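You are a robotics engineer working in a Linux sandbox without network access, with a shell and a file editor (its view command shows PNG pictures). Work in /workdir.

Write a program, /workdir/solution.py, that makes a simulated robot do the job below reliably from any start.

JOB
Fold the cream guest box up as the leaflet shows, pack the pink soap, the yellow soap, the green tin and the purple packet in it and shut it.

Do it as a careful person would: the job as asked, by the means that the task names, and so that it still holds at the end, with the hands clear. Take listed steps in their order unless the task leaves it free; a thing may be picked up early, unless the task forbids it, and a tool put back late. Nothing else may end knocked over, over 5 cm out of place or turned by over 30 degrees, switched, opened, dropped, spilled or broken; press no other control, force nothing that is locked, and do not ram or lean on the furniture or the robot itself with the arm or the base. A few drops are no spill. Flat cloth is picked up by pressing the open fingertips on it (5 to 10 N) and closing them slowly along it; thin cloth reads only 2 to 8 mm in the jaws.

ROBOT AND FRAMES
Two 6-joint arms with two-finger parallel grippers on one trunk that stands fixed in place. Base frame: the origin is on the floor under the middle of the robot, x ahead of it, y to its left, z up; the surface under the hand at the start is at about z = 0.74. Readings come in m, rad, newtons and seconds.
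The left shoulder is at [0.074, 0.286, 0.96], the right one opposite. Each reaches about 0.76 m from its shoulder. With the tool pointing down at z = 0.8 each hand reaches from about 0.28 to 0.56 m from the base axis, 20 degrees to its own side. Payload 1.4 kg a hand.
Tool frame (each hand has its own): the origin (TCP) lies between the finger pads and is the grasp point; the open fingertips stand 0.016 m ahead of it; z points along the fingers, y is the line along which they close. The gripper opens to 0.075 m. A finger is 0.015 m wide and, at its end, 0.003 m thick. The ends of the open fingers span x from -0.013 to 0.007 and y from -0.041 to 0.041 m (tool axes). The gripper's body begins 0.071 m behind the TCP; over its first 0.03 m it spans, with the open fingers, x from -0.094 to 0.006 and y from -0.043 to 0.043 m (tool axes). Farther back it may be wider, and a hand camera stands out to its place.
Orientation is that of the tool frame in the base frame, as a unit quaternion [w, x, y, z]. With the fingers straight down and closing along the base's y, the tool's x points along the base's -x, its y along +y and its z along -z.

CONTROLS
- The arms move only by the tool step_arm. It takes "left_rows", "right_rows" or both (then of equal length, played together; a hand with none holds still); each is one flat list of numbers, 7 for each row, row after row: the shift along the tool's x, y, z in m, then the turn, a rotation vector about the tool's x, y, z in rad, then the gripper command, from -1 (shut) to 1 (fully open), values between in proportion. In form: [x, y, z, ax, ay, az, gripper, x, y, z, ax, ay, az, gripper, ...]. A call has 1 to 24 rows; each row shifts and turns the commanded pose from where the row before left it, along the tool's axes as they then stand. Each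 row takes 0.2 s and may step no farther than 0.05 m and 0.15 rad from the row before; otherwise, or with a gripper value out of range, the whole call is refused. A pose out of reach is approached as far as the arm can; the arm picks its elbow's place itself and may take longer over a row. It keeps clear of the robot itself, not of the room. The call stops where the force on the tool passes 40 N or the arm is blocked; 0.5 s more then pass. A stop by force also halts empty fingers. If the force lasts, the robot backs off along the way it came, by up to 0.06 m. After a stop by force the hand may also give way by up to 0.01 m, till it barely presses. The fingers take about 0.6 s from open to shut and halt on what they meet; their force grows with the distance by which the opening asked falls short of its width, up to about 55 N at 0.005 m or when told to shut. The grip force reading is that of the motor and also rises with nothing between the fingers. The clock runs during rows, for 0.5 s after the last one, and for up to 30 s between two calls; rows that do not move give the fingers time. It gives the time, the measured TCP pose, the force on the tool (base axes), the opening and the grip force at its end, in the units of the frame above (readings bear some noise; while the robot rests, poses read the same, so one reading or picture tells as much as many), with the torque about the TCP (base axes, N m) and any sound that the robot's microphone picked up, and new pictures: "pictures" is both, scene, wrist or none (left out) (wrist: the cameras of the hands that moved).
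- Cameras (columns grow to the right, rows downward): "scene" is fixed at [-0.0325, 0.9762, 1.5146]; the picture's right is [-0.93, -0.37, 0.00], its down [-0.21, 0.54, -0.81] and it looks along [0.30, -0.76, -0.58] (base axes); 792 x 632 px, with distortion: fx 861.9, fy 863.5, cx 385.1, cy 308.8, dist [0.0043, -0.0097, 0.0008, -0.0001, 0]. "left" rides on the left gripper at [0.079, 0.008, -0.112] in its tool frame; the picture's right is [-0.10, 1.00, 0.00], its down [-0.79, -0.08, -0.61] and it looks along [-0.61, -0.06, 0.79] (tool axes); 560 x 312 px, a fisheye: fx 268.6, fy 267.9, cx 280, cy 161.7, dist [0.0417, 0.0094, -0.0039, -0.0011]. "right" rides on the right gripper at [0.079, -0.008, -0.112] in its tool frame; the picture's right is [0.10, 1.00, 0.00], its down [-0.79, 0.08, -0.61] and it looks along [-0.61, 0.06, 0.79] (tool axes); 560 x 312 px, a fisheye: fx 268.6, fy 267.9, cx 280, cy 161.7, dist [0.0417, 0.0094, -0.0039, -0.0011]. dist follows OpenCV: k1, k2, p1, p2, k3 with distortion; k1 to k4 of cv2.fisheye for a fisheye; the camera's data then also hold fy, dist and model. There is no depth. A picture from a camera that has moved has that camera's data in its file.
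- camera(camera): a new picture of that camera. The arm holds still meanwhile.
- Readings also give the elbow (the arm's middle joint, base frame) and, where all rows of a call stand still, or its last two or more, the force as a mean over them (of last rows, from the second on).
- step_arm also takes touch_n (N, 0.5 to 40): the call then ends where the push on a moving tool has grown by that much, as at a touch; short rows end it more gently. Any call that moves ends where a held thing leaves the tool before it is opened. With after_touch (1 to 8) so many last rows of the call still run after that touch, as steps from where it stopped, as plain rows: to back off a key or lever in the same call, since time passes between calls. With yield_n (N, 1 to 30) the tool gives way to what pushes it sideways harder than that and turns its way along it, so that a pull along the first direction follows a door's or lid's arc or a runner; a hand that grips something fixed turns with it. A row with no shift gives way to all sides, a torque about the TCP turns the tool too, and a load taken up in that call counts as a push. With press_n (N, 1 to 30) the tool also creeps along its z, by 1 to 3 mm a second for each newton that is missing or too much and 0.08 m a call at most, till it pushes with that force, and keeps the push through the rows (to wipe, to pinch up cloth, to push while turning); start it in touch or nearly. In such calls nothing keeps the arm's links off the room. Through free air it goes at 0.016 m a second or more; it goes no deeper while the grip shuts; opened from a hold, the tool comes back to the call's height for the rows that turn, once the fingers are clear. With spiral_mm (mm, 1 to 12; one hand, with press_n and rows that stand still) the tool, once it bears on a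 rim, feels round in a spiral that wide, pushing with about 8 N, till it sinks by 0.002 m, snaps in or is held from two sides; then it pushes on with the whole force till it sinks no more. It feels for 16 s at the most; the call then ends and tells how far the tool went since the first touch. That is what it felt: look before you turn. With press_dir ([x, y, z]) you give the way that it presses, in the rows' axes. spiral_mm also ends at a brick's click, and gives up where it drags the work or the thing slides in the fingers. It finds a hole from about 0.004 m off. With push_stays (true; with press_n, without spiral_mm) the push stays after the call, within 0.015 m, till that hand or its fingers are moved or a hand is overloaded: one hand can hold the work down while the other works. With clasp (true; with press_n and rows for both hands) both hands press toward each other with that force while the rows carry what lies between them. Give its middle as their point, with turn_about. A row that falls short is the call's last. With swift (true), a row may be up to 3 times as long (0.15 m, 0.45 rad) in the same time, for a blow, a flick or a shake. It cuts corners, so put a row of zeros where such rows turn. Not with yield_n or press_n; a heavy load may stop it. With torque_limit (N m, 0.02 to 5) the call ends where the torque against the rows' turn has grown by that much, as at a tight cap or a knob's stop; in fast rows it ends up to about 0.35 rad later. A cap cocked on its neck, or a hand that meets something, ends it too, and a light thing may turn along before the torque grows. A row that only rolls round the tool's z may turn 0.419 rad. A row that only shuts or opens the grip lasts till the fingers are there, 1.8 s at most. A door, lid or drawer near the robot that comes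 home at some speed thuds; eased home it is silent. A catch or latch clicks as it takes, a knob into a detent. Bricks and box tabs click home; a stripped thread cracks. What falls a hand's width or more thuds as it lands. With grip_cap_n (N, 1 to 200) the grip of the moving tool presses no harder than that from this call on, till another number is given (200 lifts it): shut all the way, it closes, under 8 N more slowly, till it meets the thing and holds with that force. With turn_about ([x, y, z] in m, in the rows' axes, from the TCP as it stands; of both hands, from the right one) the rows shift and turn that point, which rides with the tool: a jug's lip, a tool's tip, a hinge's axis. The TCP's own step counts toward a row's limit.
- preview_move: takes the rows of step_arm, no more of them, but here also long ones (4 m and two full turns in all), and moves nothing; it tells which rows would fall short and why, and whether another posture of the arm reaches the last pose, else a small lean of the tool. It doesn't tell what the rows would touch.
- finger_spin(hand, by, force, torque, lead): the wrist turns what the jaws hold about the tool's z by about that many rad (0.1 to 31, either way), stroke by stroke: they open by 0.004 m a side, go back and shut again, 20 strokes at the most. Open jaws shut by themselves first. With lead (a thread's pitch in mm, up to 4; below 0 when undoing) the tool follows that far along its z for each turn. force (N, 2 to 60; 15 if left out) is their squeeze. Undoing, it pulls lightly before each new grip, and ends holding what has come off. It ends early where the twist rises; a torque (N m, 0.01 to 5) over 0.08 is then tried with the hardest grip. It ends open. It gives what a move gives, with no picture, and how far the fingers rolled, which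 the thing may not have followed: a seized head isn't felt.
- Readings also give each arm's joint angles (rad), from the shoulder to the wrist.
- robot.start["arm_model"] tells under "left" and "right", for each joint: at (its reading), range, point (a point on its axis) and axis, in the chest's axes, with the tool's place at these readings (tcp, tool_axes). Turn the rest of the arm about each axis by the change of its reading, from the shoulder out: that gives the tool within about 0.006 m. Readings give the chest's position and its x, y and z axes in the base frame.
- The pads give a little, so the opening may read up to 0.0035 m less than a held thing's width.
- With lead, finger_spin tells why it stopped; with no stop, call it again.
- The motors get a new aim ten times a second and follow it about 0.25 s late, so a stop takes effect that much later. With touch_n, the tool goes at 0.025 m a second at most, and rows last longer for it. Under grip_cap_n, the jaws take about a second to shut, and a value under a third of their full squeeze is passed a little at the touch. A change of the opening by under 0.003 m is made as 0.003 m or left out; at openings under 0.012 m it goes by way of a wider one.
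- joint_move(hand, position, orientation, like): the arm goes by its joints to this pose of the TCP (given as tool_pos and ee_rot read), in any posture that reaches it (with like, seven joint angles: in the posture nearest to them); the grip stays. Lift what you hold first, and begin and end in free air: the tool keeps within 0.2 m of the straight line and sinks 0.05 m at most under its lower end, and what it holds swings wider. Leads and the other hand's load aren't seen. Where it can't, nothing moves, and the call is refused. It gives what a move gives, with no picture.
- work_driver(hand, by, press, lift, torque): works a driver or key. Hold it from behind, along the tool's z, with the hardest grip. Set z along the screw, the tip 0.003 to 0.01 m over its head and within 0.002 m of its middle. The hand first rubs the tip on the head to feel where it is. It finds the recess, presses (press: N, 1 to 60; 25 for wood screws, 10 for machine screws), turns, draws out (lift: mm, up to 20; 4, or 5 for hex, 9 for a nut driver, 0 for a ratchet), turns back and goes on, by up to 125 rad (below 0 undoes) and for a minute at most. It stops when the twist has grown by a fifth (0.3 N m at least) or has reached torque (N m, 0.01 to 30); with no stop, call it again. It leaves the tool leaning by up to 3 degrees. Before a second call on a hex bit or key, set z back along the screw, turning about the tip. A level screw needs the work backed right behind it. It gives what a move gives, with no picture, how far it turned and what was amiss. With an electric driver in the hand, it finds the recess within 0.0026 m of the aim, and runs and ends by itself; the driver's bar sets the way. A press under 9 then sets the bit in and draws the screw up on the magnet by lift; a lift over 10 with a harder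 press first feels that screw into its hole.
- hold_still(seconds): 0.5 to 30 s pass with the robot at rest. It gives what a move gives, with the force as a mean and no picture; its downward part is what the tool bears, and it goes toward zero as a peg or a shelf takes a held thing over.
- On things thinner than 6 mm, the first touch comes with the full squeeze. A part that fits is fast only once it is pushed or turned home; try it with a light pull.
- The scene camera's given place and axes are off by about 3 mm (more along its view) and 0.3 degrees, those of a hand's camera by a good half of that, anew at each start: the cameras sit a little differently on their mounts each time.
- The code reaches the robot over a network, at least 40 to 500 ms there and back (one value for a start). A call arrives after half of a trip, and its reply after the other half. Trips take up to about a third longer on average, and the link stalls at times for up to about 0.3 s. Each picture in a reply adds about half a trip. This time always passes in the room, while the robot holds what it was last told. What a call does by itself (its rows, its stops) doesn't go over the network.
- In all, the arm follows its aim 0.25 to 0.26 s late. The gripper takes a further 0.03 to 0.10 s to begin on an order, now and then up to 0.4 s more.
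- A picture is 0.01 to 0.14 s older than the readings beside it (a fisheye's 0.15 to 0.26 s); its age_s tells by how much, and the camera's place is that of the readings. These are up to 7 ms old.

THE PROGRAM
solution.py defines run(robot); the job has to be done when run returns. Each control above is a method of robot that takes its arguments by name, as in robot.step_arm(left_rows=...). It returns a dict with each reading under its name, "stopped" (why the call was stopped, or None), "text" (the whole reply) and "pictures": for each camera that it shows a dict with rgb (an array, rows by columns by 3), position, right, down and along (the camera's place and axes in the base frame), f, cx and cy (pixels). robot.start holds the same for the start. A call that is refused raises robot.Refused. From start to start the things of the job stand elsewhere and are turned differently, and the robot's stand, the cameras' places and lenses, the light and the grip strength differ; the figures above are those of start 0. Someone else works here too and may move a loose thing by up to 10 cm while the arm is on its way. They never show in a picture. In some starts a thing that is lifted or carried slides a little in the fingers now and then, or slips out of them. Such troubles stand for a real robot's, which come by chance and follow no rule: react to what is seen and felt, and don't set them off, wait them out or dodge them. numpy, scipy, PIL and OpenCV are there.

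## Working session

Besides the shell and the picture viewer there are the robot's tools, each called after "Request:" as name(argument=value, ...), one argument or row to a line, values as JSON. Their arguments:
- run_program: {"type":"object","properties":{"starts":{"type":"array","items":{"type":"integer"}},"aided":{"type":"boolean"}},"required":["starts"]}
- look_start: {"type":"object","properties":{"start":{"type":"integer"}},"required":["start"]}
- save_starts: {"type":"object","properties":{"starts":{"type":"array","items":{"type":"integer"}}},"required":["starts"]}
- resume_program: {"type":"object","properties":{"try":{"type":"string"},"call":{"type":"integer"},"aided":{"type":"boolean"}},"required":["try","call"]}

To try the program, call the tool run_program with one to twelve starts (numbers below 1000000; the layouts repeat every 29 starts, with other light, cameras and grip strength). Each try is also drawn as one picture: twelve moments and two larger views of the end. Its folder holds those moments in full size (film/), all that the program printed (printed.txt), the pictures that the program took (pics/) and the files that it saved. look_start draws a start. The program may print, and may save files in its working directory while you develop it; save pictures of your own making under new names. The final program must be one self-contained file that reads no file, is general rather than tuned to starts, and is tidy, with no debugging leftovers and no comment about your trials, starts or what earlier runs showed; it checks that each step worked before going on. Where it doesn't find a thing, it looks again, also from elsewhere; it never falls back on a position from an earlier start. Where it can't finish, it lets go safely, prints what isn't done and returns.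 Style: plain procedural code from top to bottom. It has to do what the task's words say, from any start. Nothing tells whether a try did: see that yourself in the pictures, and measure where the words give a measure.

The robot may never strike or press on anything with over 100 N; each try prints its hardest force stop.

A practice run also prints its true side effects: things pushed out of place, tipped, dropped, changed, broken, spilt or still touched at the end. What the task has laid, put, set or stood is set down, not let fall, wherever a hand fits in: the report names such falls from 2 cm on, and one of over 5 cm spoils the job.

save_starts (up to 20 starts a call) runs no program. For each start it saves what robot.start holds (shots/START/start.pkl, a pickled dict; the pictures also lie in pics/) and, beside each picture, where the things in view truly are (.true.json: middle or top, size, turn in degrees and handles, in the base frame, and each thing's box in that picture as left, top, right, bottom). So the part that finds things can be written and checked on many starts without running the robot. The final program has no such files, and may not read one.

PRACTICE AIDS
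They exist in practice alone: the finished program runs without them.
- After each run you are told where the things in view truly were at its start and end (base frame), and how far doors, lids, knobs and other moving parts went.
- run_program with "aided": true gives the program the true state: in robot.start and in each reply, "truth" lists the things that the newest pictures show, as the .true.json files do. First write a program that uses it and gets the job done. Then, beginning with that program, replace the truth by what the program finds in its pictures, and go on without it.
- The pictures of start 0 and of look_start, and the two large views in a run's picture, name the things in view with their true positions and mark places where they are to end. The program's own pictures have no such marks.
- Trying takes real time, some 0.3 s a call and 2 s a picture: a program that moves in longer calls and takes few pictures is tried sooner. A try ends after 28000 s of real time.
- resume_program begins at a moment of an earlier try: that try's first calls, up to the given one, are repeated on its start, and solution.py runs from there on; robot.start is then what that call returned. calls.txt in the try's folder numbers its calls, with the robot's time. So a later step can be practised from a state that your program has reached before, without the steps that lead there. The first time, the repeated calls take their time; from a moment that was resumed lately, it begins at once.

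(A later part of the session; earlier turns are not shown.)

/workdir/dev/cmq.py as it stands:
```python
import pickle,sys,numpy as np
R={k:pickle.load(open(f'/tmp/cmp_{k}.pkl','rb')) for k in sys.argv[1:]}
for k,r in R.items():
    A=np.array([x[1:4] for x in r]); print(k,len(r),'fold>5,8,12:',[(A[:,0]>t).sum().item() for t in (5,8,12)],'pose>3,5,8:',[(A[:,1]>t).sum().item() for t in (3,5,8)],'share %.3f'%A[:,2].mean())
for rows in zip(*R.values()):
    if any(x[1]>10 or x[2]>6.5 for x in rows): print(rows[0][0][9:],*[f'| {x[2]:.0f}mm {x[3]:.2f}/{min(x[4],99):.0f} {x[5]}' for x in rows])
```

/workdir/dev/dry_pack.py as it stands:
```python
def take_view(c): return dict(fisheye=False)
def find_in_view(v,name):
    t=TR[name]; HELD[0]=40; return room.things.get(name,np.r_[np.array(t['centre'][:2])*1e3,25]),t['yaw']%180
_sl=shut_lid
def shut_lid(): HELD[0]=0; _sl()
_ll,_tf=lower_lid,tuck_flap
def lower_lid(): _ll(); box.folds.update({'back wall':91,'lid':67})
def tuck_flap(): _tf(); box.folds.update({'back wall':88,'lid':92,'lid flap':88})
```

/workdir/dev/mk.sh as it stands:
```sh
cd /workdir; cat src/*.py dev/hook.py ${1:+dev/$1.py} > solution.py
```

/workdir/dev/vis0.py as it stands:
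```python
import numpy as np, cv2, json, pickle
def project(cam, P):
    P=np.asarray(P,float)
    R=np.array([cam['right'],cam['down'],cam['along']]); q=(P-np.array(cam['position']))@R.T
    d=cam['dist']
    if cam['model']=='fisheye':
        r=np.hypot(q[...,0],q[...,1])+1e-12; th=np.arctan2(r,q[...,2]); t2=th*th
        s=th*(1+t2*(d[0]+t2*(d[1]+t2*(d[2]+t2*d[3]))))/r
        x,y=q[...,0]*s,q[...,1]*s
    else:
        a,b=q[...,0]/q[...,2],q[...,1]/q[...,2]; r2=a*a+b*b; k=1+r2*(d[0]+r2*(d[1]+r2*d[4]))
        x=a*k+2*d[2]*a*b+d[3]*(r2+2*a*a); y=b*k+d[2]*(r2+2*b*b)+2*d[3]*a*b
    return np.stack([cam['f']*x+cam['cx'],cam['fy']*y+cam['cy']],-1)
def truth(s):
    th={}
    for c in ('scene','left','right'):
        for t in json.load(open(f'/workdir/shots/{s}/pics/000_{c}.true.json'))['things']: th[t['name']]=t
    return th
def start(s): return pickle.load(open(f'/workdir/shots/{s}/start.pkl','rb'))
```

```bash
cd /workdir; cat src/65_place.py | sed -n '1,200p'; sleep 400; cat /tmp/cmp.log; ls /tmp/cmp_*
```

```text
# ---------------------------------------------------------------------------------- placing the blank

CELL = 4
CELL_X, CELL_Y = np.arange(100, 800, CELL), np.arange(-480, 600, CELL)
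CELLS = np.array([[(x, y, 0) for y in CELL_Y] for x in CELL_X])
EASIEST_PLACE = np.array([370.0, 145, 0])   # where both arms reach all folds best
RIM_POINTS = SAMPLES.point[RIM][::3]


def survey_table():
    """Map the table's near edge and the outlines of all that lies or stands round the blank."""
    busy, seen = np.zeros((2, *CELLS.shape[:2]), bool)
    for hand, y in (('left', 230), ('right', -110)):
        for x, lean in ((290, 8), (370, -32)):
            travel_over(hand, (x, y, 190), attitude(0, lean, 0), 0)
            view = take_view(hand)
            index = pixel_index(view, project(view, CELLS))
            hidden = cv2.dilate(view['hidden'].astype(np.uint8), np.ones((11, 11)))[index] > 0
            covered = ~hidden & (np.linalg.norm(CELLS - view['p'], axis=-1) < 620)
            busy |= covered & (cv2.dilate(view['edges'].max(0), np.ones((3, 3)))[index] > 0.72)
            seen |= covered
        step_aside(hand)
    card = cv2.dilate((panel_at(into_box(CELLS, box.pose)) >= 0).astype(np.uint8), np.ones((7, 7))) > 0
    _, labels, stats, _ = cv2.connectedComponentsWithStats((busy & ~card).astype(np.uint8))
    busy = (labels > 0) & (stats[labels, cv2.CC_STAT_AREA] > 25)
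    strip = (CELL_Y > 0) & (CELL_Y < 420)
    line = busy[:, strip].sum(1) > 0.6 * (seen & ~card)[:, strip].sum(1) + 3
    room.near_edge = CELL_X[line & (CELL_X < box.pose[0] - 60)].max(initial=150)
    busy[CELL_X < room.near_edge + 14] = False
    room.clearance = CELL * cv2.distanceTransform((~busy).astype(np.uint8), cv2.DIST_L2, 5)
    behind = busy & (CELLS[..., 0] > box.pose[0] + 100) & (CELLS[..., 1] > 60)
    room.far_side = minimum_filter1d(np.where(behind, CELLS[..., 0], CELL_X[-1]).min(0), 17)


def crowding(pose, wanted, raised=0):
    """By how much the blank at this pose, but for a raised side, is nearer to other things than wanted."""
    cells = (from_box(RIM_POINTS[RIM_POINTS[:, 0] * raised < 114], pose) - CELLS[0, 0])[:, :2] / CELL
    short = np.maximum(wanted - map_coordinates(room.clearance, cells.T, order=1, mode='nearest'), 0)
    return short.max() + 5 * short.mean()


def poses_between(start, goal, count):
    """Poses on the way from start to goal; the blank's middle goes straight."""
    for s in np.linspace(0, 1, count):
        yaw = start[2] + s * wrapped(goal[2] - start[2])
        origin = (1 - s) * from_box(MIDDLE, start) + s * from_box(MIDDLE, goal) - rot_z(yaw) @ MIDDLE
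        yield np.r_[origin[:2], yaw]


def choose_work_place():
    def cost(pose):
        overhang = max(0, room.near_edge + 88 - pose[0])
        return np.linalg.norm(pose - EASIEST_PLACE) + 5 * (overhang + crowding(pose, 28))

    room.work_place = min((EASIEST_PLACE + [x, y, 0] for x in range(-20, 46, 5) for y in range(0, 51, 5)), key=cost)


def choose_first_side():
    """The side to raise first, and where the flat blank has to lie for that; it can only be shifted."""
    options = []
    for x in np.r_[box.pose[0], 330:541:15]:
        for y in np.r_[box.pose[1], 90:331:20]:
            pose = np.array([x, y, box.pose[2]])
            shift = np.linalg.norm(pose - box.pose)
            flat = [crowding(step, 14) for step in poses_between(box.pose, pose, 5)][1:]
            for sign in SIDE:
                raised = [crowding(step, 14, sign) for step in poses_between(pose, room.work_place, 13)]
                overhang = max(0, room.near_edge + 10 - from_box((126 * sign, 0, 0), pose)[0])
                cost = (3 * max(flat + raised) + crowding(pose, 28) + overhang + 6 * (shift > 0) + 0.02 * shift
                        + 0.03 * np.linalg.norm((pose - room.work_place)[:2]))
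                options += [(cost + 2 * (heading > 0), pose, side_flap(sign, heading)) for heading in (-90, 90)]
    best = np.inf, None, None
    for cost, pose, flap in sorted(options, key=lambda option: option[0]):
        if cost >= best[0]:
            break
        arms['left'].finger = -flap.outer_finger
        if can_hold('left', beside(flap, 15, 95), leaning(flap, 0), pose):
            cost += 4 * (38 + free_lean(flap, beside(flap, -4.5), -38, pose))
            arms['left'].finger = flap.outer_finger
            cost += 26 - free_lean(flap, beside(flap, flap.length + 14, 25), 26, pose)
            best = min(best, (cost, pose, flap), key=lambda option: option[0])
    if best[1] is None:
        raise RuntimeError('neither side of the blank is within reach')
    return best[1:]


def drag(hand, goal):
    """Shift the box under the fingertips that pin it, which hold on the card better than the table does."""
    p, start = aimed_tip(hand)[0], measured_tip(hand)
    shift = np.r_[(goal - box.pose)[:2], 0] @ rot_z(box.pose[2])
    move(hand, to(push=2.5 * unit(shift) - [0, 0, 8]), to(p + shift), WAIT, speed=12)
    catch_up(hand, 5)
    box.pose = np.r_[from_box(measured_tip(hand) - start, box.pose)[:2], box.pose[2]]
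    move(hand, to(p, push=(0, 0, -6)))
    unpin(hand)


def drag_blank(goal):
    spot = from_box(MIDDLE, box.pose)
    away = np.r_[(spot - arms['left'].chain['points'][0])[:2], 0]
    distance = np.linalg.norm(away)
    spot -= np.clip(distance - 480, 0, 60) * unit(away)
    bearing = np.degrees(np.arctan2(away[1], away[0])) - box.pose[2]
    lean = np.clip((distance - 380) / 5, 0, 22)
    pin('left', into_box(spot, box.pose) + [0, 0, CARD], attitude(bearing, lean, bearing + 180), 8)
    drag('left', goal)


def slide_by_side(sign, goal):
    """Carry the box toward a pose by one of its raised sides, as far as the wrist turns."""
    def reachable(heading):
        flap = side_flap(sign, heading)
        p, R = beside(flap, 0, 40), leaning(flap, 0)
        q = best_posture('left', p, R, 0, box.pose)[0]
        for count, pose in enumerate(way):
            q, margin = posture('left', p, R, 0, q, pose)
            if margin < 0.1:
                return count
        return len(way)

    def carried(pose, lift):
        return to(into_box(from_box(p, pose), box.pose) + [0, 0, lift], rot_z(pose[2] - box.pose[2]) @ R)

    arms['left'].finger = 0
    way = list(poses_between(box.pose, goal, 5 + int(abs(wrapped(goal[2] - box.pose[2])) / 10)))
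    flap = side_flap(sign, max((-90, 90), key=reachable))
    way = way[:reachable(flap.heading)]
    if not way:
        raise InterruptedError('out of reach')
    grip_upright(flap)
    p, R = aimed_tip('left')
    move('left', *[carried(pose, 7) for pose in way], WAIT, speed=20, turn=5)
    catch_up('left', 3)
    box.pose = way[-1]
    move('left', to(aimed_tip('left')[0] - [0, 0, 5]), WAIT, to(gap=56 if box.folds[flap.name] < 75 else 24),
         WAIT, WAIT, WAIT, to(beside(flap, 6, 62)))


def off_place():
    x, y, yaw = box.pose - room.work_place
    return np.linalg.norm([x, y, 2.5 * wrapped(yaw)])


def bring_to_work_place(near_enough):
    """Once a side stands, put the box (back) where both arms reach it."""
    def awkwardness(sign):
        flap = side_flap(sign)
        handy = any(can_hold('left', beside(flap, 0, 26), attitude(heading), box.pose) for heading in (-90, 90))
        return not handy, box.folds[flap.name] < 36, from_box(flap.hinge, box.pose)[0]

    for _ in range(6):
        if off_place() < near_enough:
            return
        step_aside('right')
        raised = [sign for sign in SIDE if box.folds[SIDE[sign] + ' side'] > 20]
        sign = min(raised, key=awkwardness)
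        carefully('left', slide_by_side, sign, room.work_place)
        rise('left', 95)
        look('left', any_fold(SIDE[sign] + ' side', 22, 110))
        near_enough += 4
    raise RuntimeError('the box could not be brought within reach of both arms')


def check_pin():
    """If the box has slid while a hand held it down, put it back and pin it anew."""
    for hand in HANDS:
        details = arms[hand].pinning
        if details and (off_place() > 50 or np.linalg.norm((measured_tip(hand) - details[0])[:2]) > 18):
            unpin(hand)
            bring_to_work_place(25)
            pin(hand, *details)


def free_hands():
    for hand in HANDS:
        if arms[hand].pinning:
            unpin(hand)


def hold_down(hand, p, R, force, near_enough):
    """Have the box pinned like this at the work place."""
    if not arms[hand].pinning or arms[hand].pinning[0] != p:
        free_hands()
        bring_to_work_place(near_enough)
        pin(hand, p, R, force)


def watch_box():
    """Put the right hand where it is out of the left one's way and its camera looks along the sides."""
    travel_over('right', room.work_place + [-20, -240, 110], attitude(85, 45, -95), 0)


def place_blank():
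    """Find the blank, calibrate on it and shift it to where a side can be raised; return that side."""
    find_blank()
    calibrate(4)
    survey_table()
    choose_work_place()ls: cannot access '/tmp/cmp_*': No such file or directory
```

```bash
cd /workdir; while ! grep -q done /tmp/cmp.log; do sleep 10; done; cat /tmp/cmp.log; python3 dev/cmq.py a b c
```

```text
Still running in the background as job /tmp/bash_jobs.1000/277bdd3615aa (pid 6351).
```

```bash
cut -c1-210 /tmp/bash_jobs.1000/277bdd3615aa/stdout | head -50
```

```text
done
a 583 fold>5,8,12: [79, 30, 19] pose>3,5,8: [81, 12, 4] share 0.726
b 583 fold>5,8,12: [71, 32, 21] pose>3,5,8: [103, 21, 6] share 0.723
c 583 fold>5,8,12: [75, 34, 19] pose>3,5,8: [100, 20, 7] share 0.723
154:27 | 1mm 0.59/99 lw=2(0) | 8mm 0.58/99 lw=-5(0) | 6mm 0.58/99 lw=-4(0)
154:28 | 3mm 0.64/16 lw=27(19) | 8mm 0.60/24 lw=7(19) | 7mm 0.61/26 lw=8(19)
154:29 | 5mm 0.60/26 lw=52(54) | 7mm 0.59/25 lw=54(54) | 7mm 0.57/24 lw=54(54)
154:30 | 4mm 0.65/22 lw=53(54) | 6mm 0.62/29 lw=52(54) | 7mm 0.64/29 lw=54(54)
154:31 | 1mm 0.55/8 lw=90(71) | 6mm 0.55/7 lw=69(71) | 6mm 0.55/10 lw=73(71)
154:49 | 4mm 0.68/9 BW=58(50) LID=20(29) fl=38(54) | 3mm 0.67/7 BW=58(50) LID=20(29) fl=41(54) | 4mm 0.68/10 BW=58(50) LID=20(29) fl=38(54)
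154:52 | 14mm 0.57/4 BW=76(91) LID=78(64) fl=60(54) | 15mm 0.42/3 BW=90(91) LID=60(64) fl=82(54) | 15mm 0.58/5 BW=76(91) LID=77(64) fl=64(54)
154:53 | 7mm 0.59/5 BW=50(52) LID=55(46) fl=44(65) | 6mm 0.59/1 BW=51(52) LID=52(46) fl=45(65) | 7mm 0.66/1 BW=47(52) LID=51(46) fl=61(65)
154:55 | 4mm 0.60/7 BW=47(52) LID=47(47) fl=53(67) | 4mm 0.60/7 BW=47(52) LID=48(47) fl=53(67) | 4mm 0.60/6 BW=47(52) LID=47(47) fl=53(67)
154:57 | 8mm 0.51/9 BW=41(52) LID=66(48) fl=41(68) | 8mm 0.51/11 BW=41(52) LID=66(48) fl=41(68) | 8mm 0.51/9 BW=41(52) LID=66(48) fl=41(68)
154:58 | 4mm 0.62/11 BW=91(89) LID=69(71) fl=73(68) | 7mm 0.54/7 BW=90(89) LID=69(71) fl=74(68) | 9mm 0.48/13 BW=82(89) LID=78(71) fl=74(68)
154:59 | 6mm 0.65/5 BW=47(52) LID=60(48) fl=46(68) | 6mm 0.65/6 BW=47(52) LID=60(48) fl=46(68) | 6mm 0.65/5 BW=47(52) LID=60(48) fl=46(68)
154:61 | 3mm 0.54/4 BW=50(52) LID=57(49) fl=53(68) | 4mm 0.55/1 BW=50(52) LID=57(49) fl=52(68) | 3mm 0.54/4 BW=50(52) LID=57(49) fl=53(68)
155:25 | 1mm 0.67/30 FW=30(34) WT=33(37) IW=14(4) | 2mm 0.68/27 FW=32(34) WT=36(37) IW=9(4) | 2mm 0.70/29 FW=31(34) WT=35(37) IW=8(4)
155:28 | 0mm 0.69/99 lw=-1(0) | 4mm 0.71/99 lw=-11(0) | 4mm 0.71/99 lw=-11(0)
155:29 | 1mm 0.75/28 lw=26(20) | 3mm 0.72/25 lw=33(20) | 3mm 0.71/23 lw=34(20)
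155:30 | 1mm 0.69/21 lw=57(55) | 4mm 0.70/19 lw=66(55) | 4mm 0.69/18 lw=66(55)
155:31 | 1mm 0.70/22 lw=57(55) | 4mm 0.68/19 lw=65(55) | 4mm 0.66/19 lw=65(55)
156:41 | 7mm 0.62/6 BW=58(48) LID=-2(26) | 7mm 0.62/1 BW=58(48) LID=-2(26) | 7mm 0.62/6 BW=58(48) LID=-2(26)
163:27 | 1mm 0.61/30 FW=46(52) WT=37(54) IW=82(63) | 1mm 0.66/20 FW=47(52) WT=35(54) IW=83(63) | 1mm 0.66/16 FW=47(52) WT=36(54) IW=82(63)
163:45 | 2mm 0.72/11 BW=53(48) LID=6(26) | 2mm 0.71/16 BW=54(48) LID=5(26) | 2mm 0.72/11 BW=53(48) LID=6(26)
163:51 | 12mm 0.67/19 BW=78(91) LID=83(70) fl=56(54) | 12mm 0.67/19 BW=78(91) LID=83(70) fl=56(54) | 12mm 0.68/18 BW=78(91) LID=83(70) fl=57(54)
166:29 | 1mm 0.74/38 FW=47(49) WT=46(56) IW=69(57) | 0mm 0.72/38 FW=47(49) WT=41(56) IW=70(57) | 1mm 0.73/37 FW=47(49) WT=46(56) IW=69(57)
167:18 | 0mm 0.71/4 lbe=-13(-1) lfe=-2(-1) | 4mm 0.65/3 lbe=-1(-1) lfe=4(-1) | 4mm 0.65/3 lbe=-1(-1) lfe=5(-1)
167:40 | 9mm 0.51/10 BW=57(48) LID=1(26) | 8mm 0.53/7 BW=56(48) LID=4(26) | 9mm 0.51/10 BW=57(48) LID=1(26)
167:46 | 4mm 0.65/15 BW=92(91) LID=68(69) fl=60(56) | 5mm 0.64/16 BW=91(91) LID=68(69) fl=61(56) | 10mm 0.56/18 BW=86(91) LID=72(69) fl=67(56)
169:25 | 3mm 0.79/99 lw=-10(0) | 3mm 0.79/99 lw=-10(0) | 3mm 0.76/99 lw=-10(0)
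170:9 | 2mm 0.91/6 LS=60(84) | 2mm 0.91/5 LS=60(84) | 2mm 0.91/6 LS=60(84)
171:26 | 2mm 0.75/99 lw=-17(0) | 2mm 0.72/99 lw=-16(0) | 2mm 0.72/99 lw=-16(0)
171:40 | 2mm 0.71/26 BW=49(48) LID=11(25) | 2mm 0.71/25 BW=49(48) LID=11(25) | 2mm 0.71/26 BW=49(48) LID=11(25)
172:24 | 1mm 0.66/6 FW=31(32) WT=28(39) IW=21(6) | 3mm 0.66/14 FW=29(32) WT=28(39) IW=23(6) | 3mm 0.66/12 FW=30(32) WT=28(39) IW=23(6)
172:40 | 8mm 0.51/1 BW=58(48) LID=-0(25) | 9mm 0.46/5 BW=44(48) LID=17(25) | 8mm 0.51/1 BW=58(48) LID=-0(25)
173:27 | 2mm 0.60/25 FW=29(32) WT=32(39) IW=16(5) | 3mm 0.64/33 FW=29(32) WT=33(39) IW=16(5) | 3mm 0.64/32 FW=29(32) WT=33(39) IW=16(5)
173:29 | 3mm 0.79/99 lw=-7(0) | 6mm 0.74/99 lw=-13(0) | 6mm 0.74/99 lw=-13(0)
173:43 | 3mm 0.66/18 BW=52(48) LID=6(26) | 3mm 0.59/19 BW=52(48) LID=6(26) | 3mm 0.66/18 BW=52(48) LID=6(26)
173:50 | 4mm 0.64/39 BW=88(87) LID=96(96) fl=85(83) | 10mm 0.59/27 BW=86(87) LID=97(96) fl=85(83) | 10mm 0.59/27 BW=86(87) LID=97(96) fl=85(83)
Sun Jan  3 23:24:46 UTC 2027
```

```bash
cd /workdir && export OMP_NUM_THREADS=1 OPENBLAS_NUM_THREADS=1 && sh dev/mk.sh x6 && wc -l src/*.py solution.py && python3 -m pyflakes solution.py 2>&1 | head -20; ls dev | tr '\n' ' '; cat dev/dry2.py | head -60
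```

```text
   149 src/10_arms.py
   287 src/20_move.py
   150 src/30_see.py
   268 src/40_box.py
   115 src/50_cal.py
   264 src/60_flaps.py
   210 src/65_place.py
   311 src/70_fold.py
   226 src/80_pack.py
   110 src/85_shut.py
    63 src/90_run.py
  2284 solution.py
  4437 total
python3.13: No module named pyflakes
ana.py ana2.py ana3.py ana4.py base.py chk.py cmp.py cmq.py col.py cz.py dry.py dry2.py dry_pack.py e1.py e2.py e3.py e4.py e5.py e6.py e7.py e8.py ed.py ef.py eg.py eh.py ei.py ev.py f2.py fitcal.py fl.sh hook.py kin.py lg.sh lib.py load.py mk.sh mkset.py mont.py prim.py rc.py reach.py sc.py sf.py sg.py sl.py srch.py sum.sh sv.py tc.py var_b.py var_c.py vis0.py x1.py x2.py x3.py x4.py x5.py x6.py """dry run of solution.py without physics: python3 dev/dry2.py start [edge far workx worky]"""
import sys,os; sys.path.insert(0,'/workdir/dev')
from vis0 import start,truth
import builtins
exec(compile(open('/workdir/solution.py').read(),'solution.py','exec'))
say=builtins.print; n=int(sys.argv[1]); A=[float(x) for x in sys.argv[2:]]; TR=truth(n); WORST={}
def log(*a):
    if a[0] in('ERR','PRINT','PLAN','END'): say(round(job.reading['time_s']),*a)
class Fake:
    def __init__(s):
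        s.start=start(n); s.r=dict(s.start,text='',stopped=None); s.c=None
    def step_arm(s,**kw):
        rows={h:np.reshape(kw[h+'_rows'],(-1,7)) for h in HANDS if h+'_rows' in kw}; k=len(list(rows.values())[0])
        if s.c is None: s.c={h:read_pose(h) for h in HANDS}; s.q={h:np.array(s.r[h+'_joint angles'])[JOINTS] for h in HANDS}; s.g={h:75 for h in HANDS}
        f=sys._getframe(1); names=[]
        while f: names.append(f.f_code.co_name); f=f.f_back
        names=[x for x in names if x not in('call','play_rows','move_together','move','carefully','g')]; tag='<'.join(names[:3])
        for i in range(k):
            jm=9
            for h in rows:
                r=rows[h][i]; p,R=s.c[h]; s.c[h]=(p+R@r[:3]*1e3,R@rotation(r[3:6])); s.q[h],m=inverse(arms[h].nominal,*s.c[h],s.q[h]); s.g[h]=(r[6]+1)*37.5
                if m<jm: jm=m; lim=arms[h].nominal['limits']; jn=h[0]+str(np.minimum(s.q[h]-lim[:,0],lim[:,1]-s.q[h]).argmin()+1)
            if i%2 and i<k-1: continue
            a,b=[np.vstack(arm_parts(arms[h].nominal,s.q[h],s.g[h])) for h in HANDS]
            ap=(np.linalg.norm(a[:,None,:3]-b[None,:,:3],axis=2)-a[:,None,3]-b[None,:,3]).min()
            for key,v,lo in (('apart',ap,8),('shelf',min(shelf_clearance((a if h=='left' else b)[:-2]) for h in rows),12),('joint '+jn,np.degrees(jm),3.5)):
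                if v<lo: WORST[tag,key]=min(WORST.get((tag,key),99),round(v))
        for h in HANDS:
            p,R=forward(arms[h].nominal,arms[h].q-arms[h].give)[:2]; s.r[h+'_tool_pos']=(p+TABLE)/1e3; s.r[h+'_ee_rot']=np.roll(Rotation.from_matrix(R).as_quat(),1); s.r[h+'_joint angles']=np.insert(arms[h].q,2,0); s.r[h+'_gripper_width']=max(s.g[h],HELD[0] if h=='right' else 2)/1e3
        s.r['time_s']+=k*.2+.8; return dict(s.r)
    def hold_still(s,seconds): s.r['time_s']+=seconds; return dict(s.r)
    def camera(s,camera): return s.start
HELD=[2]
def find_blank(): b=TR['cream guest box']; box.pose=np.r_[np.array(b['centre'][:2])*1e3,b['yaw']]
def take_view(c): return {}
def match_blank(v): return dict(p=0,R=0)
def refine_box(*a): return 0,0,100,90
def fit_arm(h,s): D['n'+h]=len(s); return 0
def survey_table():
    room.near_edge,fs=A[:2] if A else (200,620); room.far_side=np.where(CELL_Y>30,fs+.14*np.maximum(CELL_Y-110,0),796); room.clearance=np.full(CELLS.shape[:2],99.); say('cal',D['nleft'],D['nright'])
    for h in HANDS: step_aside(h)
if len(A)>2:
    def choose_work_place(): room.work_place=np.array([A[2],A[3],A[4] if len(A)>4 else 0])
def look(h,*loose): D['n']+=1
def mark(n): pass
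_carefully=carefully
def carefully(h,step,*a):
    r=_carefully(h,step,*a); k=step.__name__
    if k in('pinch_up','turn_up','overbend'): box.folds[a[0].name]=dict(pinch_up=16,turn_up=55,overbend=87)[k]
    if k=='twist_ear': box.folds[ear_name(*a[:2])]=85
    if k=='raise_front': box.folds.update(zip(LOCKED_FRONT,(35,36,5)))
    if k=='lock_front': box.folds.update(zip(LOCKED_FRONT,(50,45,60)) if box.folds['front wall']<45 else LOCKED_FRONT)
    if k=='lock_front' and box.folds['front wall']>80: job.clicks=1
    if k=='lift_lid': box.folds['back wall']=21
    if k=='raise_back_wall': box.folds.update({'back wall':48,'lid':13})
    if k=='lower_lid': box.folds.update({'back wall':88,'lid':67})
    if k=='tuck_flap': box.folds.update({'back wall':88,'lid':92,'lid flap':88})
    return r
_free_lean=free_lean; LE=[]
def free_lean(flap,p,w,pose):
```

```bash
cd /workdir && export OMP_NUM_THREADS=1 OPENBLAS_NUM_THREADS=1 && cat dev/chk.py | head -40; timeout 500 python3 dev/dry2.py 1003 2>&1 | tail -30
```

```text
import sys,glob; sys.path.insert(0,'dev')
from fitcal import *
def load(f):
    cam=json.load(open(f[:-3]+'json')); cam={k:(np.array(v) if isinstance(v,list) else v) for k,v in cam.items()}; cam['rgb']=cv2.imread(f)[...,::-1].copy(); return cam
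if __name__=='__main__':
    dbg=[]; st=start(6)
    for h in ('left','right'):
        cam=load(sorted(glob.glob(f'runs/010_start6/pics/*{h}.png'))[1])
        c1,n,res,H,_=fit(cam,[0.41,0.105],6.7,dbg)
        M=lambda c:np.array([c[k] for k in ('right','down','along')]).T
        c0=st['pictures'][h]; t=M(c0).T@(st[h+'_tool_pos']+quat(st[h+'_ee_rot'])@[.002,0,.016]-c0['position'])
        print(h,n,res,[rz(7).T@(c['position']+M(c)@t-[.41,.105,.74])*1e3 for c in (cam,c1)])
    cv2.imwrite('v/a.jpg',cv2.resize(np.hstack(dbg),None,fx=.7,fy=.7))
cal 4 4
39 PLAN 329,206,-15 -> 329,206,-15 right side -90 work 370,145,0
1333 PRINT the box is folded, packed and shut
cal 10 10 looks 61 RS:20.25/36 RS:8.75/10 LS:11.25/36 LS:9.375/10 lw:18.0/36 rw:18.0/36
```

Request:
run_program(
  starts=[154,167,170,171,172,174,175,176,177,178,179,180],
  aided=true,
)

```text
start 154: the program ran to its end; ended at 1156 s after 717 calls; force stops 0; side effects: none; picture: runs/075_start154/film.png
truly, at the start (base frame, m): cream guest box middle [0.519, 0.1, 0.741], turned 77.0 degrees; pink soap middle [0.52, -0.294, 0.756], turned 78.0 degrees; cream guest box inside top [0.517, 0.1, 0.743], turned 77.0 degrees; yellow soap middle [0.537, -0.212, 0.756], turned 78.0 degrees; green tin middle [0.446, -0.279, 0.755], turned 78.0 degrees; purple packet middle [0.463, -0.196, 0.756], turned 78.0 degrees; cream guest box left lid wing middle [0.332, 0.044, 0.741], turned to 0.0 degrees (shut 90.0, open 0.0); cream guest box lid flap middle [0.281, 0.154, 0.741], turned to 0.0 degrees (shut 90.0, open 0.0); cream guest box lid middle [0.356, 0.137, 0.741], turned to 0.0 degrees (shut 90.0, open 0.0); cream guest box left back ear middle [0.412, 0.016, 0.741], turned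 to 0.0 degrees (shut 90.0, open 0.0); cream guest box back wall middle [0.435, 0.119, 0.741], turned to -0.0 degrees (shut 90.0, open 0.0); cream guest box right lid wing middle [0.375, 0.232, 0.741], turned to 0.0 degrees (shut 90.0, open 0.0); cherry wood tray middle [0.491, -0.245, 0.746], turned 78.0 degrees; cream guest box left side middle [0.495, -0.004, 0.741], turned to 0.0 degrees (shut 90.0, open 0.0); cream guest box right back ear middle [0.459, 0.222, 0.741], turned to 0.0 degrees (shut 90.0, open 0.0); cream guest box right side middle [0.543, 0.203, 0.741], turned to 0.0 degrees (shut 90.0, open 0.0)
truly, at the end (base frame, m): cream guest box middle [0.376, 0.082, 0.741], turned -5.0 degrees; cream guest box inside top [0.376, 0.084, 0.743], turned -5.0 degrees; cherry wood tray middle [0.491, -0.245, 0.746], turned 78.0 degrees; cream guest box wall top middle [0.37, 0.019, 0.781], turned to 90.3 degrees (shut 90.0, open 0.0); cream guest box back wall middle [0.381, 0.149, 0.761], turned to 87.0 degrees (shut 90.0, open 0.0); cream guest box left front ear middle [0.308, 0.024, 0.761], turned to 89.5 degrees (shut 90.0, open 0.0); cream guest box front wall middle [0.37, 0.015, 0.761], turned to 89.2 degrees (shut 90.0, open 0.0); cream guest box inner wall middle [0.371, 0.022, 0.761], turned to 88.7 degrees (shut 90.0, open 0.0); cream guest box right front ear middle [0.433, 0.014, 0.761], turned to 89.5 degrees (shut 90.0, open 0.0); cream guest box left lid wing middle [0.294, 0.094, 0.763], turned to 90.1 degrees (shut 90.0, open 0.0); cream guest box left side middle [0.289, 0.089, 0.761], turned to 89.7 degrees (shut 90.0, open 0.0); cream guest box lid middle [0.376, 0.089, 0.777], turned to 96.0 degrees (shut 90.0, open 0.0); cream guest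 box right side middle [0.462, 0.075, 0.761], turned to 89.7 degrees (shut 90.0, open 0.0); cream guest box right lid wing middle [0.458, 0.08, 0.763], turned to 89.7 degrees (shut 90.0, open 0.0); muddy handkerchief middle [0.147, -0.632, 0.761], its own corners [[0.267, -0.552, 0.761], [0.074, -0.512, 0.761], [0.033, -0.707, 0.761], [0.226, -0.747, 0.761]], 100% lying open
truly, parts that move: cream guest box left lid wing turns from 90 (shut) to 0 (open) degrees: 0 at the start, 0 to 152.8 on the way, 90.1 at the end; cream guest box lid flap turns from 90 (shut) to 0 (open) degrees: 0 at the start, 0 to 105.3 on the way, 83.3 at the end; cream guest box lid turns from 90 (shut) to 0 (open) degrees: 0 at the start, -0.5 to 96 on the way, 96 at the end; cream guest box left back ear turns from 90 (shut) to 0 (open) degrees: 0 at the start, -7.3 to 146.3 on the way, 89.4 at the end; cream guest box back wall turns from 90 (shut) to 0 (open) degrees: -0 at the start, -0.4 to 90.7 on the way, 87 at the end; cream guest box right lid wing turns from 90 (shut) to 0 (open) degrees: 0 at the start, 0 to 169.7 on the way, 89.7 at the end; cream guest box left side turns from 90 (shut) to 0 (open) degrees: 0 at the start, 0 to 139.5 on the way, 89.7 at the end; cream guest box right back ear turns from 90 (shut) to 0 (open) degrees: 0 at the start, -24.4 to 146.6 on the way, 90.1 at the end

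start 167: the program ran to its end; ended at 1579 s after 767 calls; force stops 0; side effects: none; picture: runs/075_start167/film.png
truly, at the start (base frame, m): cream guest box middle [0.539, 0.202, 0.741], turned 34.0 degrees; pink soap middle [0.568, -0.05, 0.756], turned -154.0 degrees; cream guest box inside top [0.538, 0.203, 0.743], turned 34.0 degrees; yellow soap middle [0.493, -0.087, 0.756], turned -154.0 degrees; green tin middle [0.602, -0.118, 0.755], turned -154.0 degrees; purple packet middle [0.526, -0.155, 0.756], turned -154.0 degrees; cream guest box left back ear middle [0.403, 0.212, 0.741], turned to 0.0 degrees (shut 90.0, open 0.0); cream guest box left side middle [0.451, 0.142, 0.741], turned to 0.0 degrees (shut 90.0, open 0.0); cream guest box left lid wing middle [0.363, 0.287, 0.741], turned to 0.0 degrees (shut 90.0, open 0.0); muddy handkerchief middle [0.148, -0.582, 0.761], its own corners [[0.267, -0.502, 0.761], [0.074, -0.462, 0.761], [0.033, -0.657, 0.761], [0.226, -0.696, 0.761]], 100% lying open; cream guest box left front ear middle [0.501, 0.07, 0.741], turned to -0.0 degrees (shut 90.0, open 0.0); cream guest box back wall middle [0.49, 0.273, 0.741], turned to -0.0 degrees (shut 90.0, open 0.0); cream guest box lid middle [0.444, 0.34, 0.741], turned to 0.0 degrees (shut 90.0, open 0.0); damp guest towel middle [0.502, -0.621, 0.775], its own corners [[0.594, -0.591, 0.763], [0.494, -0.536, 0.763], [0.344, -0.714, 0.763], [0.599, -0.728, 0.764]], 49% lying open; cream guest box lid flap middle [0.4, 0.403, 0.741], turned to 0.0 degrees (shut 90.0, open 0.0); cream guest box front wall middle [0.587, 0.131, 0.741], turned to -0.0 degrees (shut 90.0, open 0.0)
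truly, at the end (base frame, m): cream guest box middle [0.391, 0.092, 0.741], turned -1.0 degrees; cream guest box inside top [0.391, 0.094, 0.743], turned -1.0 degrees; cream guest box left front ear middle [0.328, 0.03, 0.761], turned to 89.5 degrees (shut 90.0, open 0.0); cream guest box wall top middle [0.39, 0.029, 0.781], turned to 90.2 degrees (shut 90.0, open 0.0); cream guest box front wall middle [0.39, 0.026, 0.761], turned to 89.2 degrees (shut 90.0, open 0.0); cream guest box back wall middle [0.391, 0.16, 0.761], turned to 87.0 degrees (shut 90.0, open 0.0); cream guest box inner wall middle [0.39, 0.033, 0.761], turned to 88.7 degrees (shut 90.0, open 0.0); cherry wood tray middle [0.547, -0.102, 0.746], turned -154.0 degrees; cream guest box left lid wing middle [0.309, 0.099, 0.763], turned to 89.4 degrees (shut 90.0, open 0.0); cream guest box left side middle [0.304, 0.093, 0.761], turned to 89.7 degrees (shut 90.0, open 0.0); cream guest box lid middle [0.391, 0.099, 0.777], turned to 96.1 degrees (shut 90.0, open 0.0); muddy handkerchief middle [0.148, -0.582, 0.761], its own corners [[0.267, -0.502, 0.761], [0.074, -0.462, 0.761], [0.033, -0.657, 0.761], [0.226, -0.696, 0.761]], 100% lying open; cream guest box right side middle [0.477, 0.091, 0.761], turned to 89.7 degrees (shut 90.0, open 0.0); damp guest towel middle [0.502, -0.621, 0.775], its own corners [[0.594, -0.591, 0.763], [0.494, -0.536, 0.763], [0.344, -0.714, 0.763], [0.599, -0.728, 0.764]], 49% lying open
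truly, parts that move: cream guest box left back ear turns from 90 (shut) to 0 (open) degrees: 0 at the start, -10.7 to 146.7 on the way, 89.4 at the end; cream guest box left side turns from 90 (shut) to 0 (open) degrees: 0 at the start, 0 to 141.1 on the way, 89.7 at the end; cream guest box left lid wing turns from 90 (shut) to 0 (open) degrees: 0 at the start, 0 to 165.5 on the way, 89.4 at the end; cream guest box left front ear turns from 90 (shut) to 0 (open) degrees: -0 at the start, -10.4 to 146.6 on the way, 89.5 at the end; cream guest box back wall turns from 90 (shut) to 0 (open) degrees: -0 at the start, -0.2 to 90.7 on the way, 87 at the end; cream guest box lid turns from 90 (shut) to 0 (open) degrees: 0 at the start, -0.7 to 96.1 on the way, 96.1 at the end; cream guest box lid flap turns from 90 (shut) to 0 (open) degrees: 0 at the start, 0 to 107.2 on the way, 83.2 at the end; cream guest box front wall turns from 90 (shut) to 0 (open) degrees: -0 at the start, -1.7 to 90.6 on the way, 89.2 at the end

start 170: the program ran to its end; ended at 1689 s after 1127 calls; force stops 2, the hardest at 40 N; side effects: none; picture: runs/075_start170/film.png
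truly, at the start (base frame, m): cream guest box middle [0.477, 0.159, 0.741], turned -62.0 degrees; pink soap middle [0.549, -0.231, 0.756], turned 69.0 degrees; cream guest box inside top [0.479, 0.16, 0.743], turned -62.0 degrees; yellow soap middle [0.58, -0.152, 0.756], turned 69.0 degrees; green tin middle [0.478, -0.203, 0.755], turned 69.0 degrees; purple packet middle [0.509, -0.125, 0.756], turned 69.0 degrees; cream guest box inner wall middle [0.361, 0.096, 0.741], turned to 0.0 degrees (shut 90.0, open 0.0); cream guest box wall top middle [0.381, 0.107, 0.741], turned to -0.0 degrees (shut 90.0, open 0.0); muddy handkerchief middle [0.147, -0.632, 0.761], its own corners [[0.267, -0.552, 0.761], [0.074, -0.512, 0.761], [0.033, -0.707, 0.761], [0.226, -0.747, 0.761]], 100% lying open; cream guest box front wall middle [0.401, 0.118, 0.741], turned to -0.0 degrees (shut 90.0, open 0.0); cream guest box left front ear middle [0.35, 0.21, 0.741], turned to -0.0 degrees (shut 90.0, open 0.0); cream guest box right front ear middle [0.451, 0.024, 0.741], turned to -0.0 degrees (shut 90.0, open 0.0); cream guest box left side middle [0.427, 0.252, 0.741], turned to 0.0 degrees (shut 90.0, open 0.0); cream guest box right side middle [0.528, 0.065, 0.741], turned to 0.0 degrees (shut 90.0, open 0.0); damp guest towel middle [0.502, -0.672, 0.775], its own corners [[0.593, -0.641, 0.763], [0.494, -0.586, 0.763], [0.344, -0.764, 0.763], [0.599, -0.778, 0.764]], 49% lying open; cream guest box back wall middle [0.553, 0.2, 0.741], turned to -0.0 degrees (shut 90.0, open 0.0)
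truly, at the end (base frame, m): cream guest box middle [0.384, 0.144, 0.742], turned -3.0 degrees; pink soap middle [0.549, -0.231, 0.756], turned 69.0 degrees; cream guest box inside top [0.384, 0.146, 0.743], turned -3.0 degrees; yellow soap middle [0.58, -0.152, 0.756], turned 69.0 degrees; green tin middle [0.478, -0.203, 0.755], turned 69.0 degrees; purple packet middle [0.509, -0.125, 0.756], turned 69.0 degrees; cream guest box left lid wing middle [0.312, 0.318, 0.756], turned to 92.7 degrees (shut 90.0, open 0.0); cream guest box lid flap middle [0.398, 0.388, 0.742], turned to 0.1 degrees (shut 90.0, open 0.0); cream guest box lid middle [0.393, 0.311, 0.742], turned to 0.2 degrees (shut 90.0, open 0.0); cream guest box left back ear middle [0.323, 0.213, 0.761], turned to 85.8 degrees (shut 90.0, open 0.0); cream guest box back wall middle [0.389, 0.23, 0.742], turned to -0.2 degrees (shut 90.0, open 0.0); cream guest box right lid wing middle [0.49, 0.308, 0.742], turned to 0.2 degrees (shut 90.0, open 0.0); cherry wood tray middle [0.529, -0.178, 0.746], turned 69.0 degrees; cream guest box right back ear middle [0.452, 0.205, 0.761], turned to 86.1 degrees (shut 90.0, open 0.0); cream guest box left side middle [0.297, 0.149, 0.761], turned to 88.8 degrees (shut 90.0, open 0.0); cream guest box wall top middle [0.38, 0.081, 0.781], turned to 88.1 degrees (shut 90.0, open 0.0)
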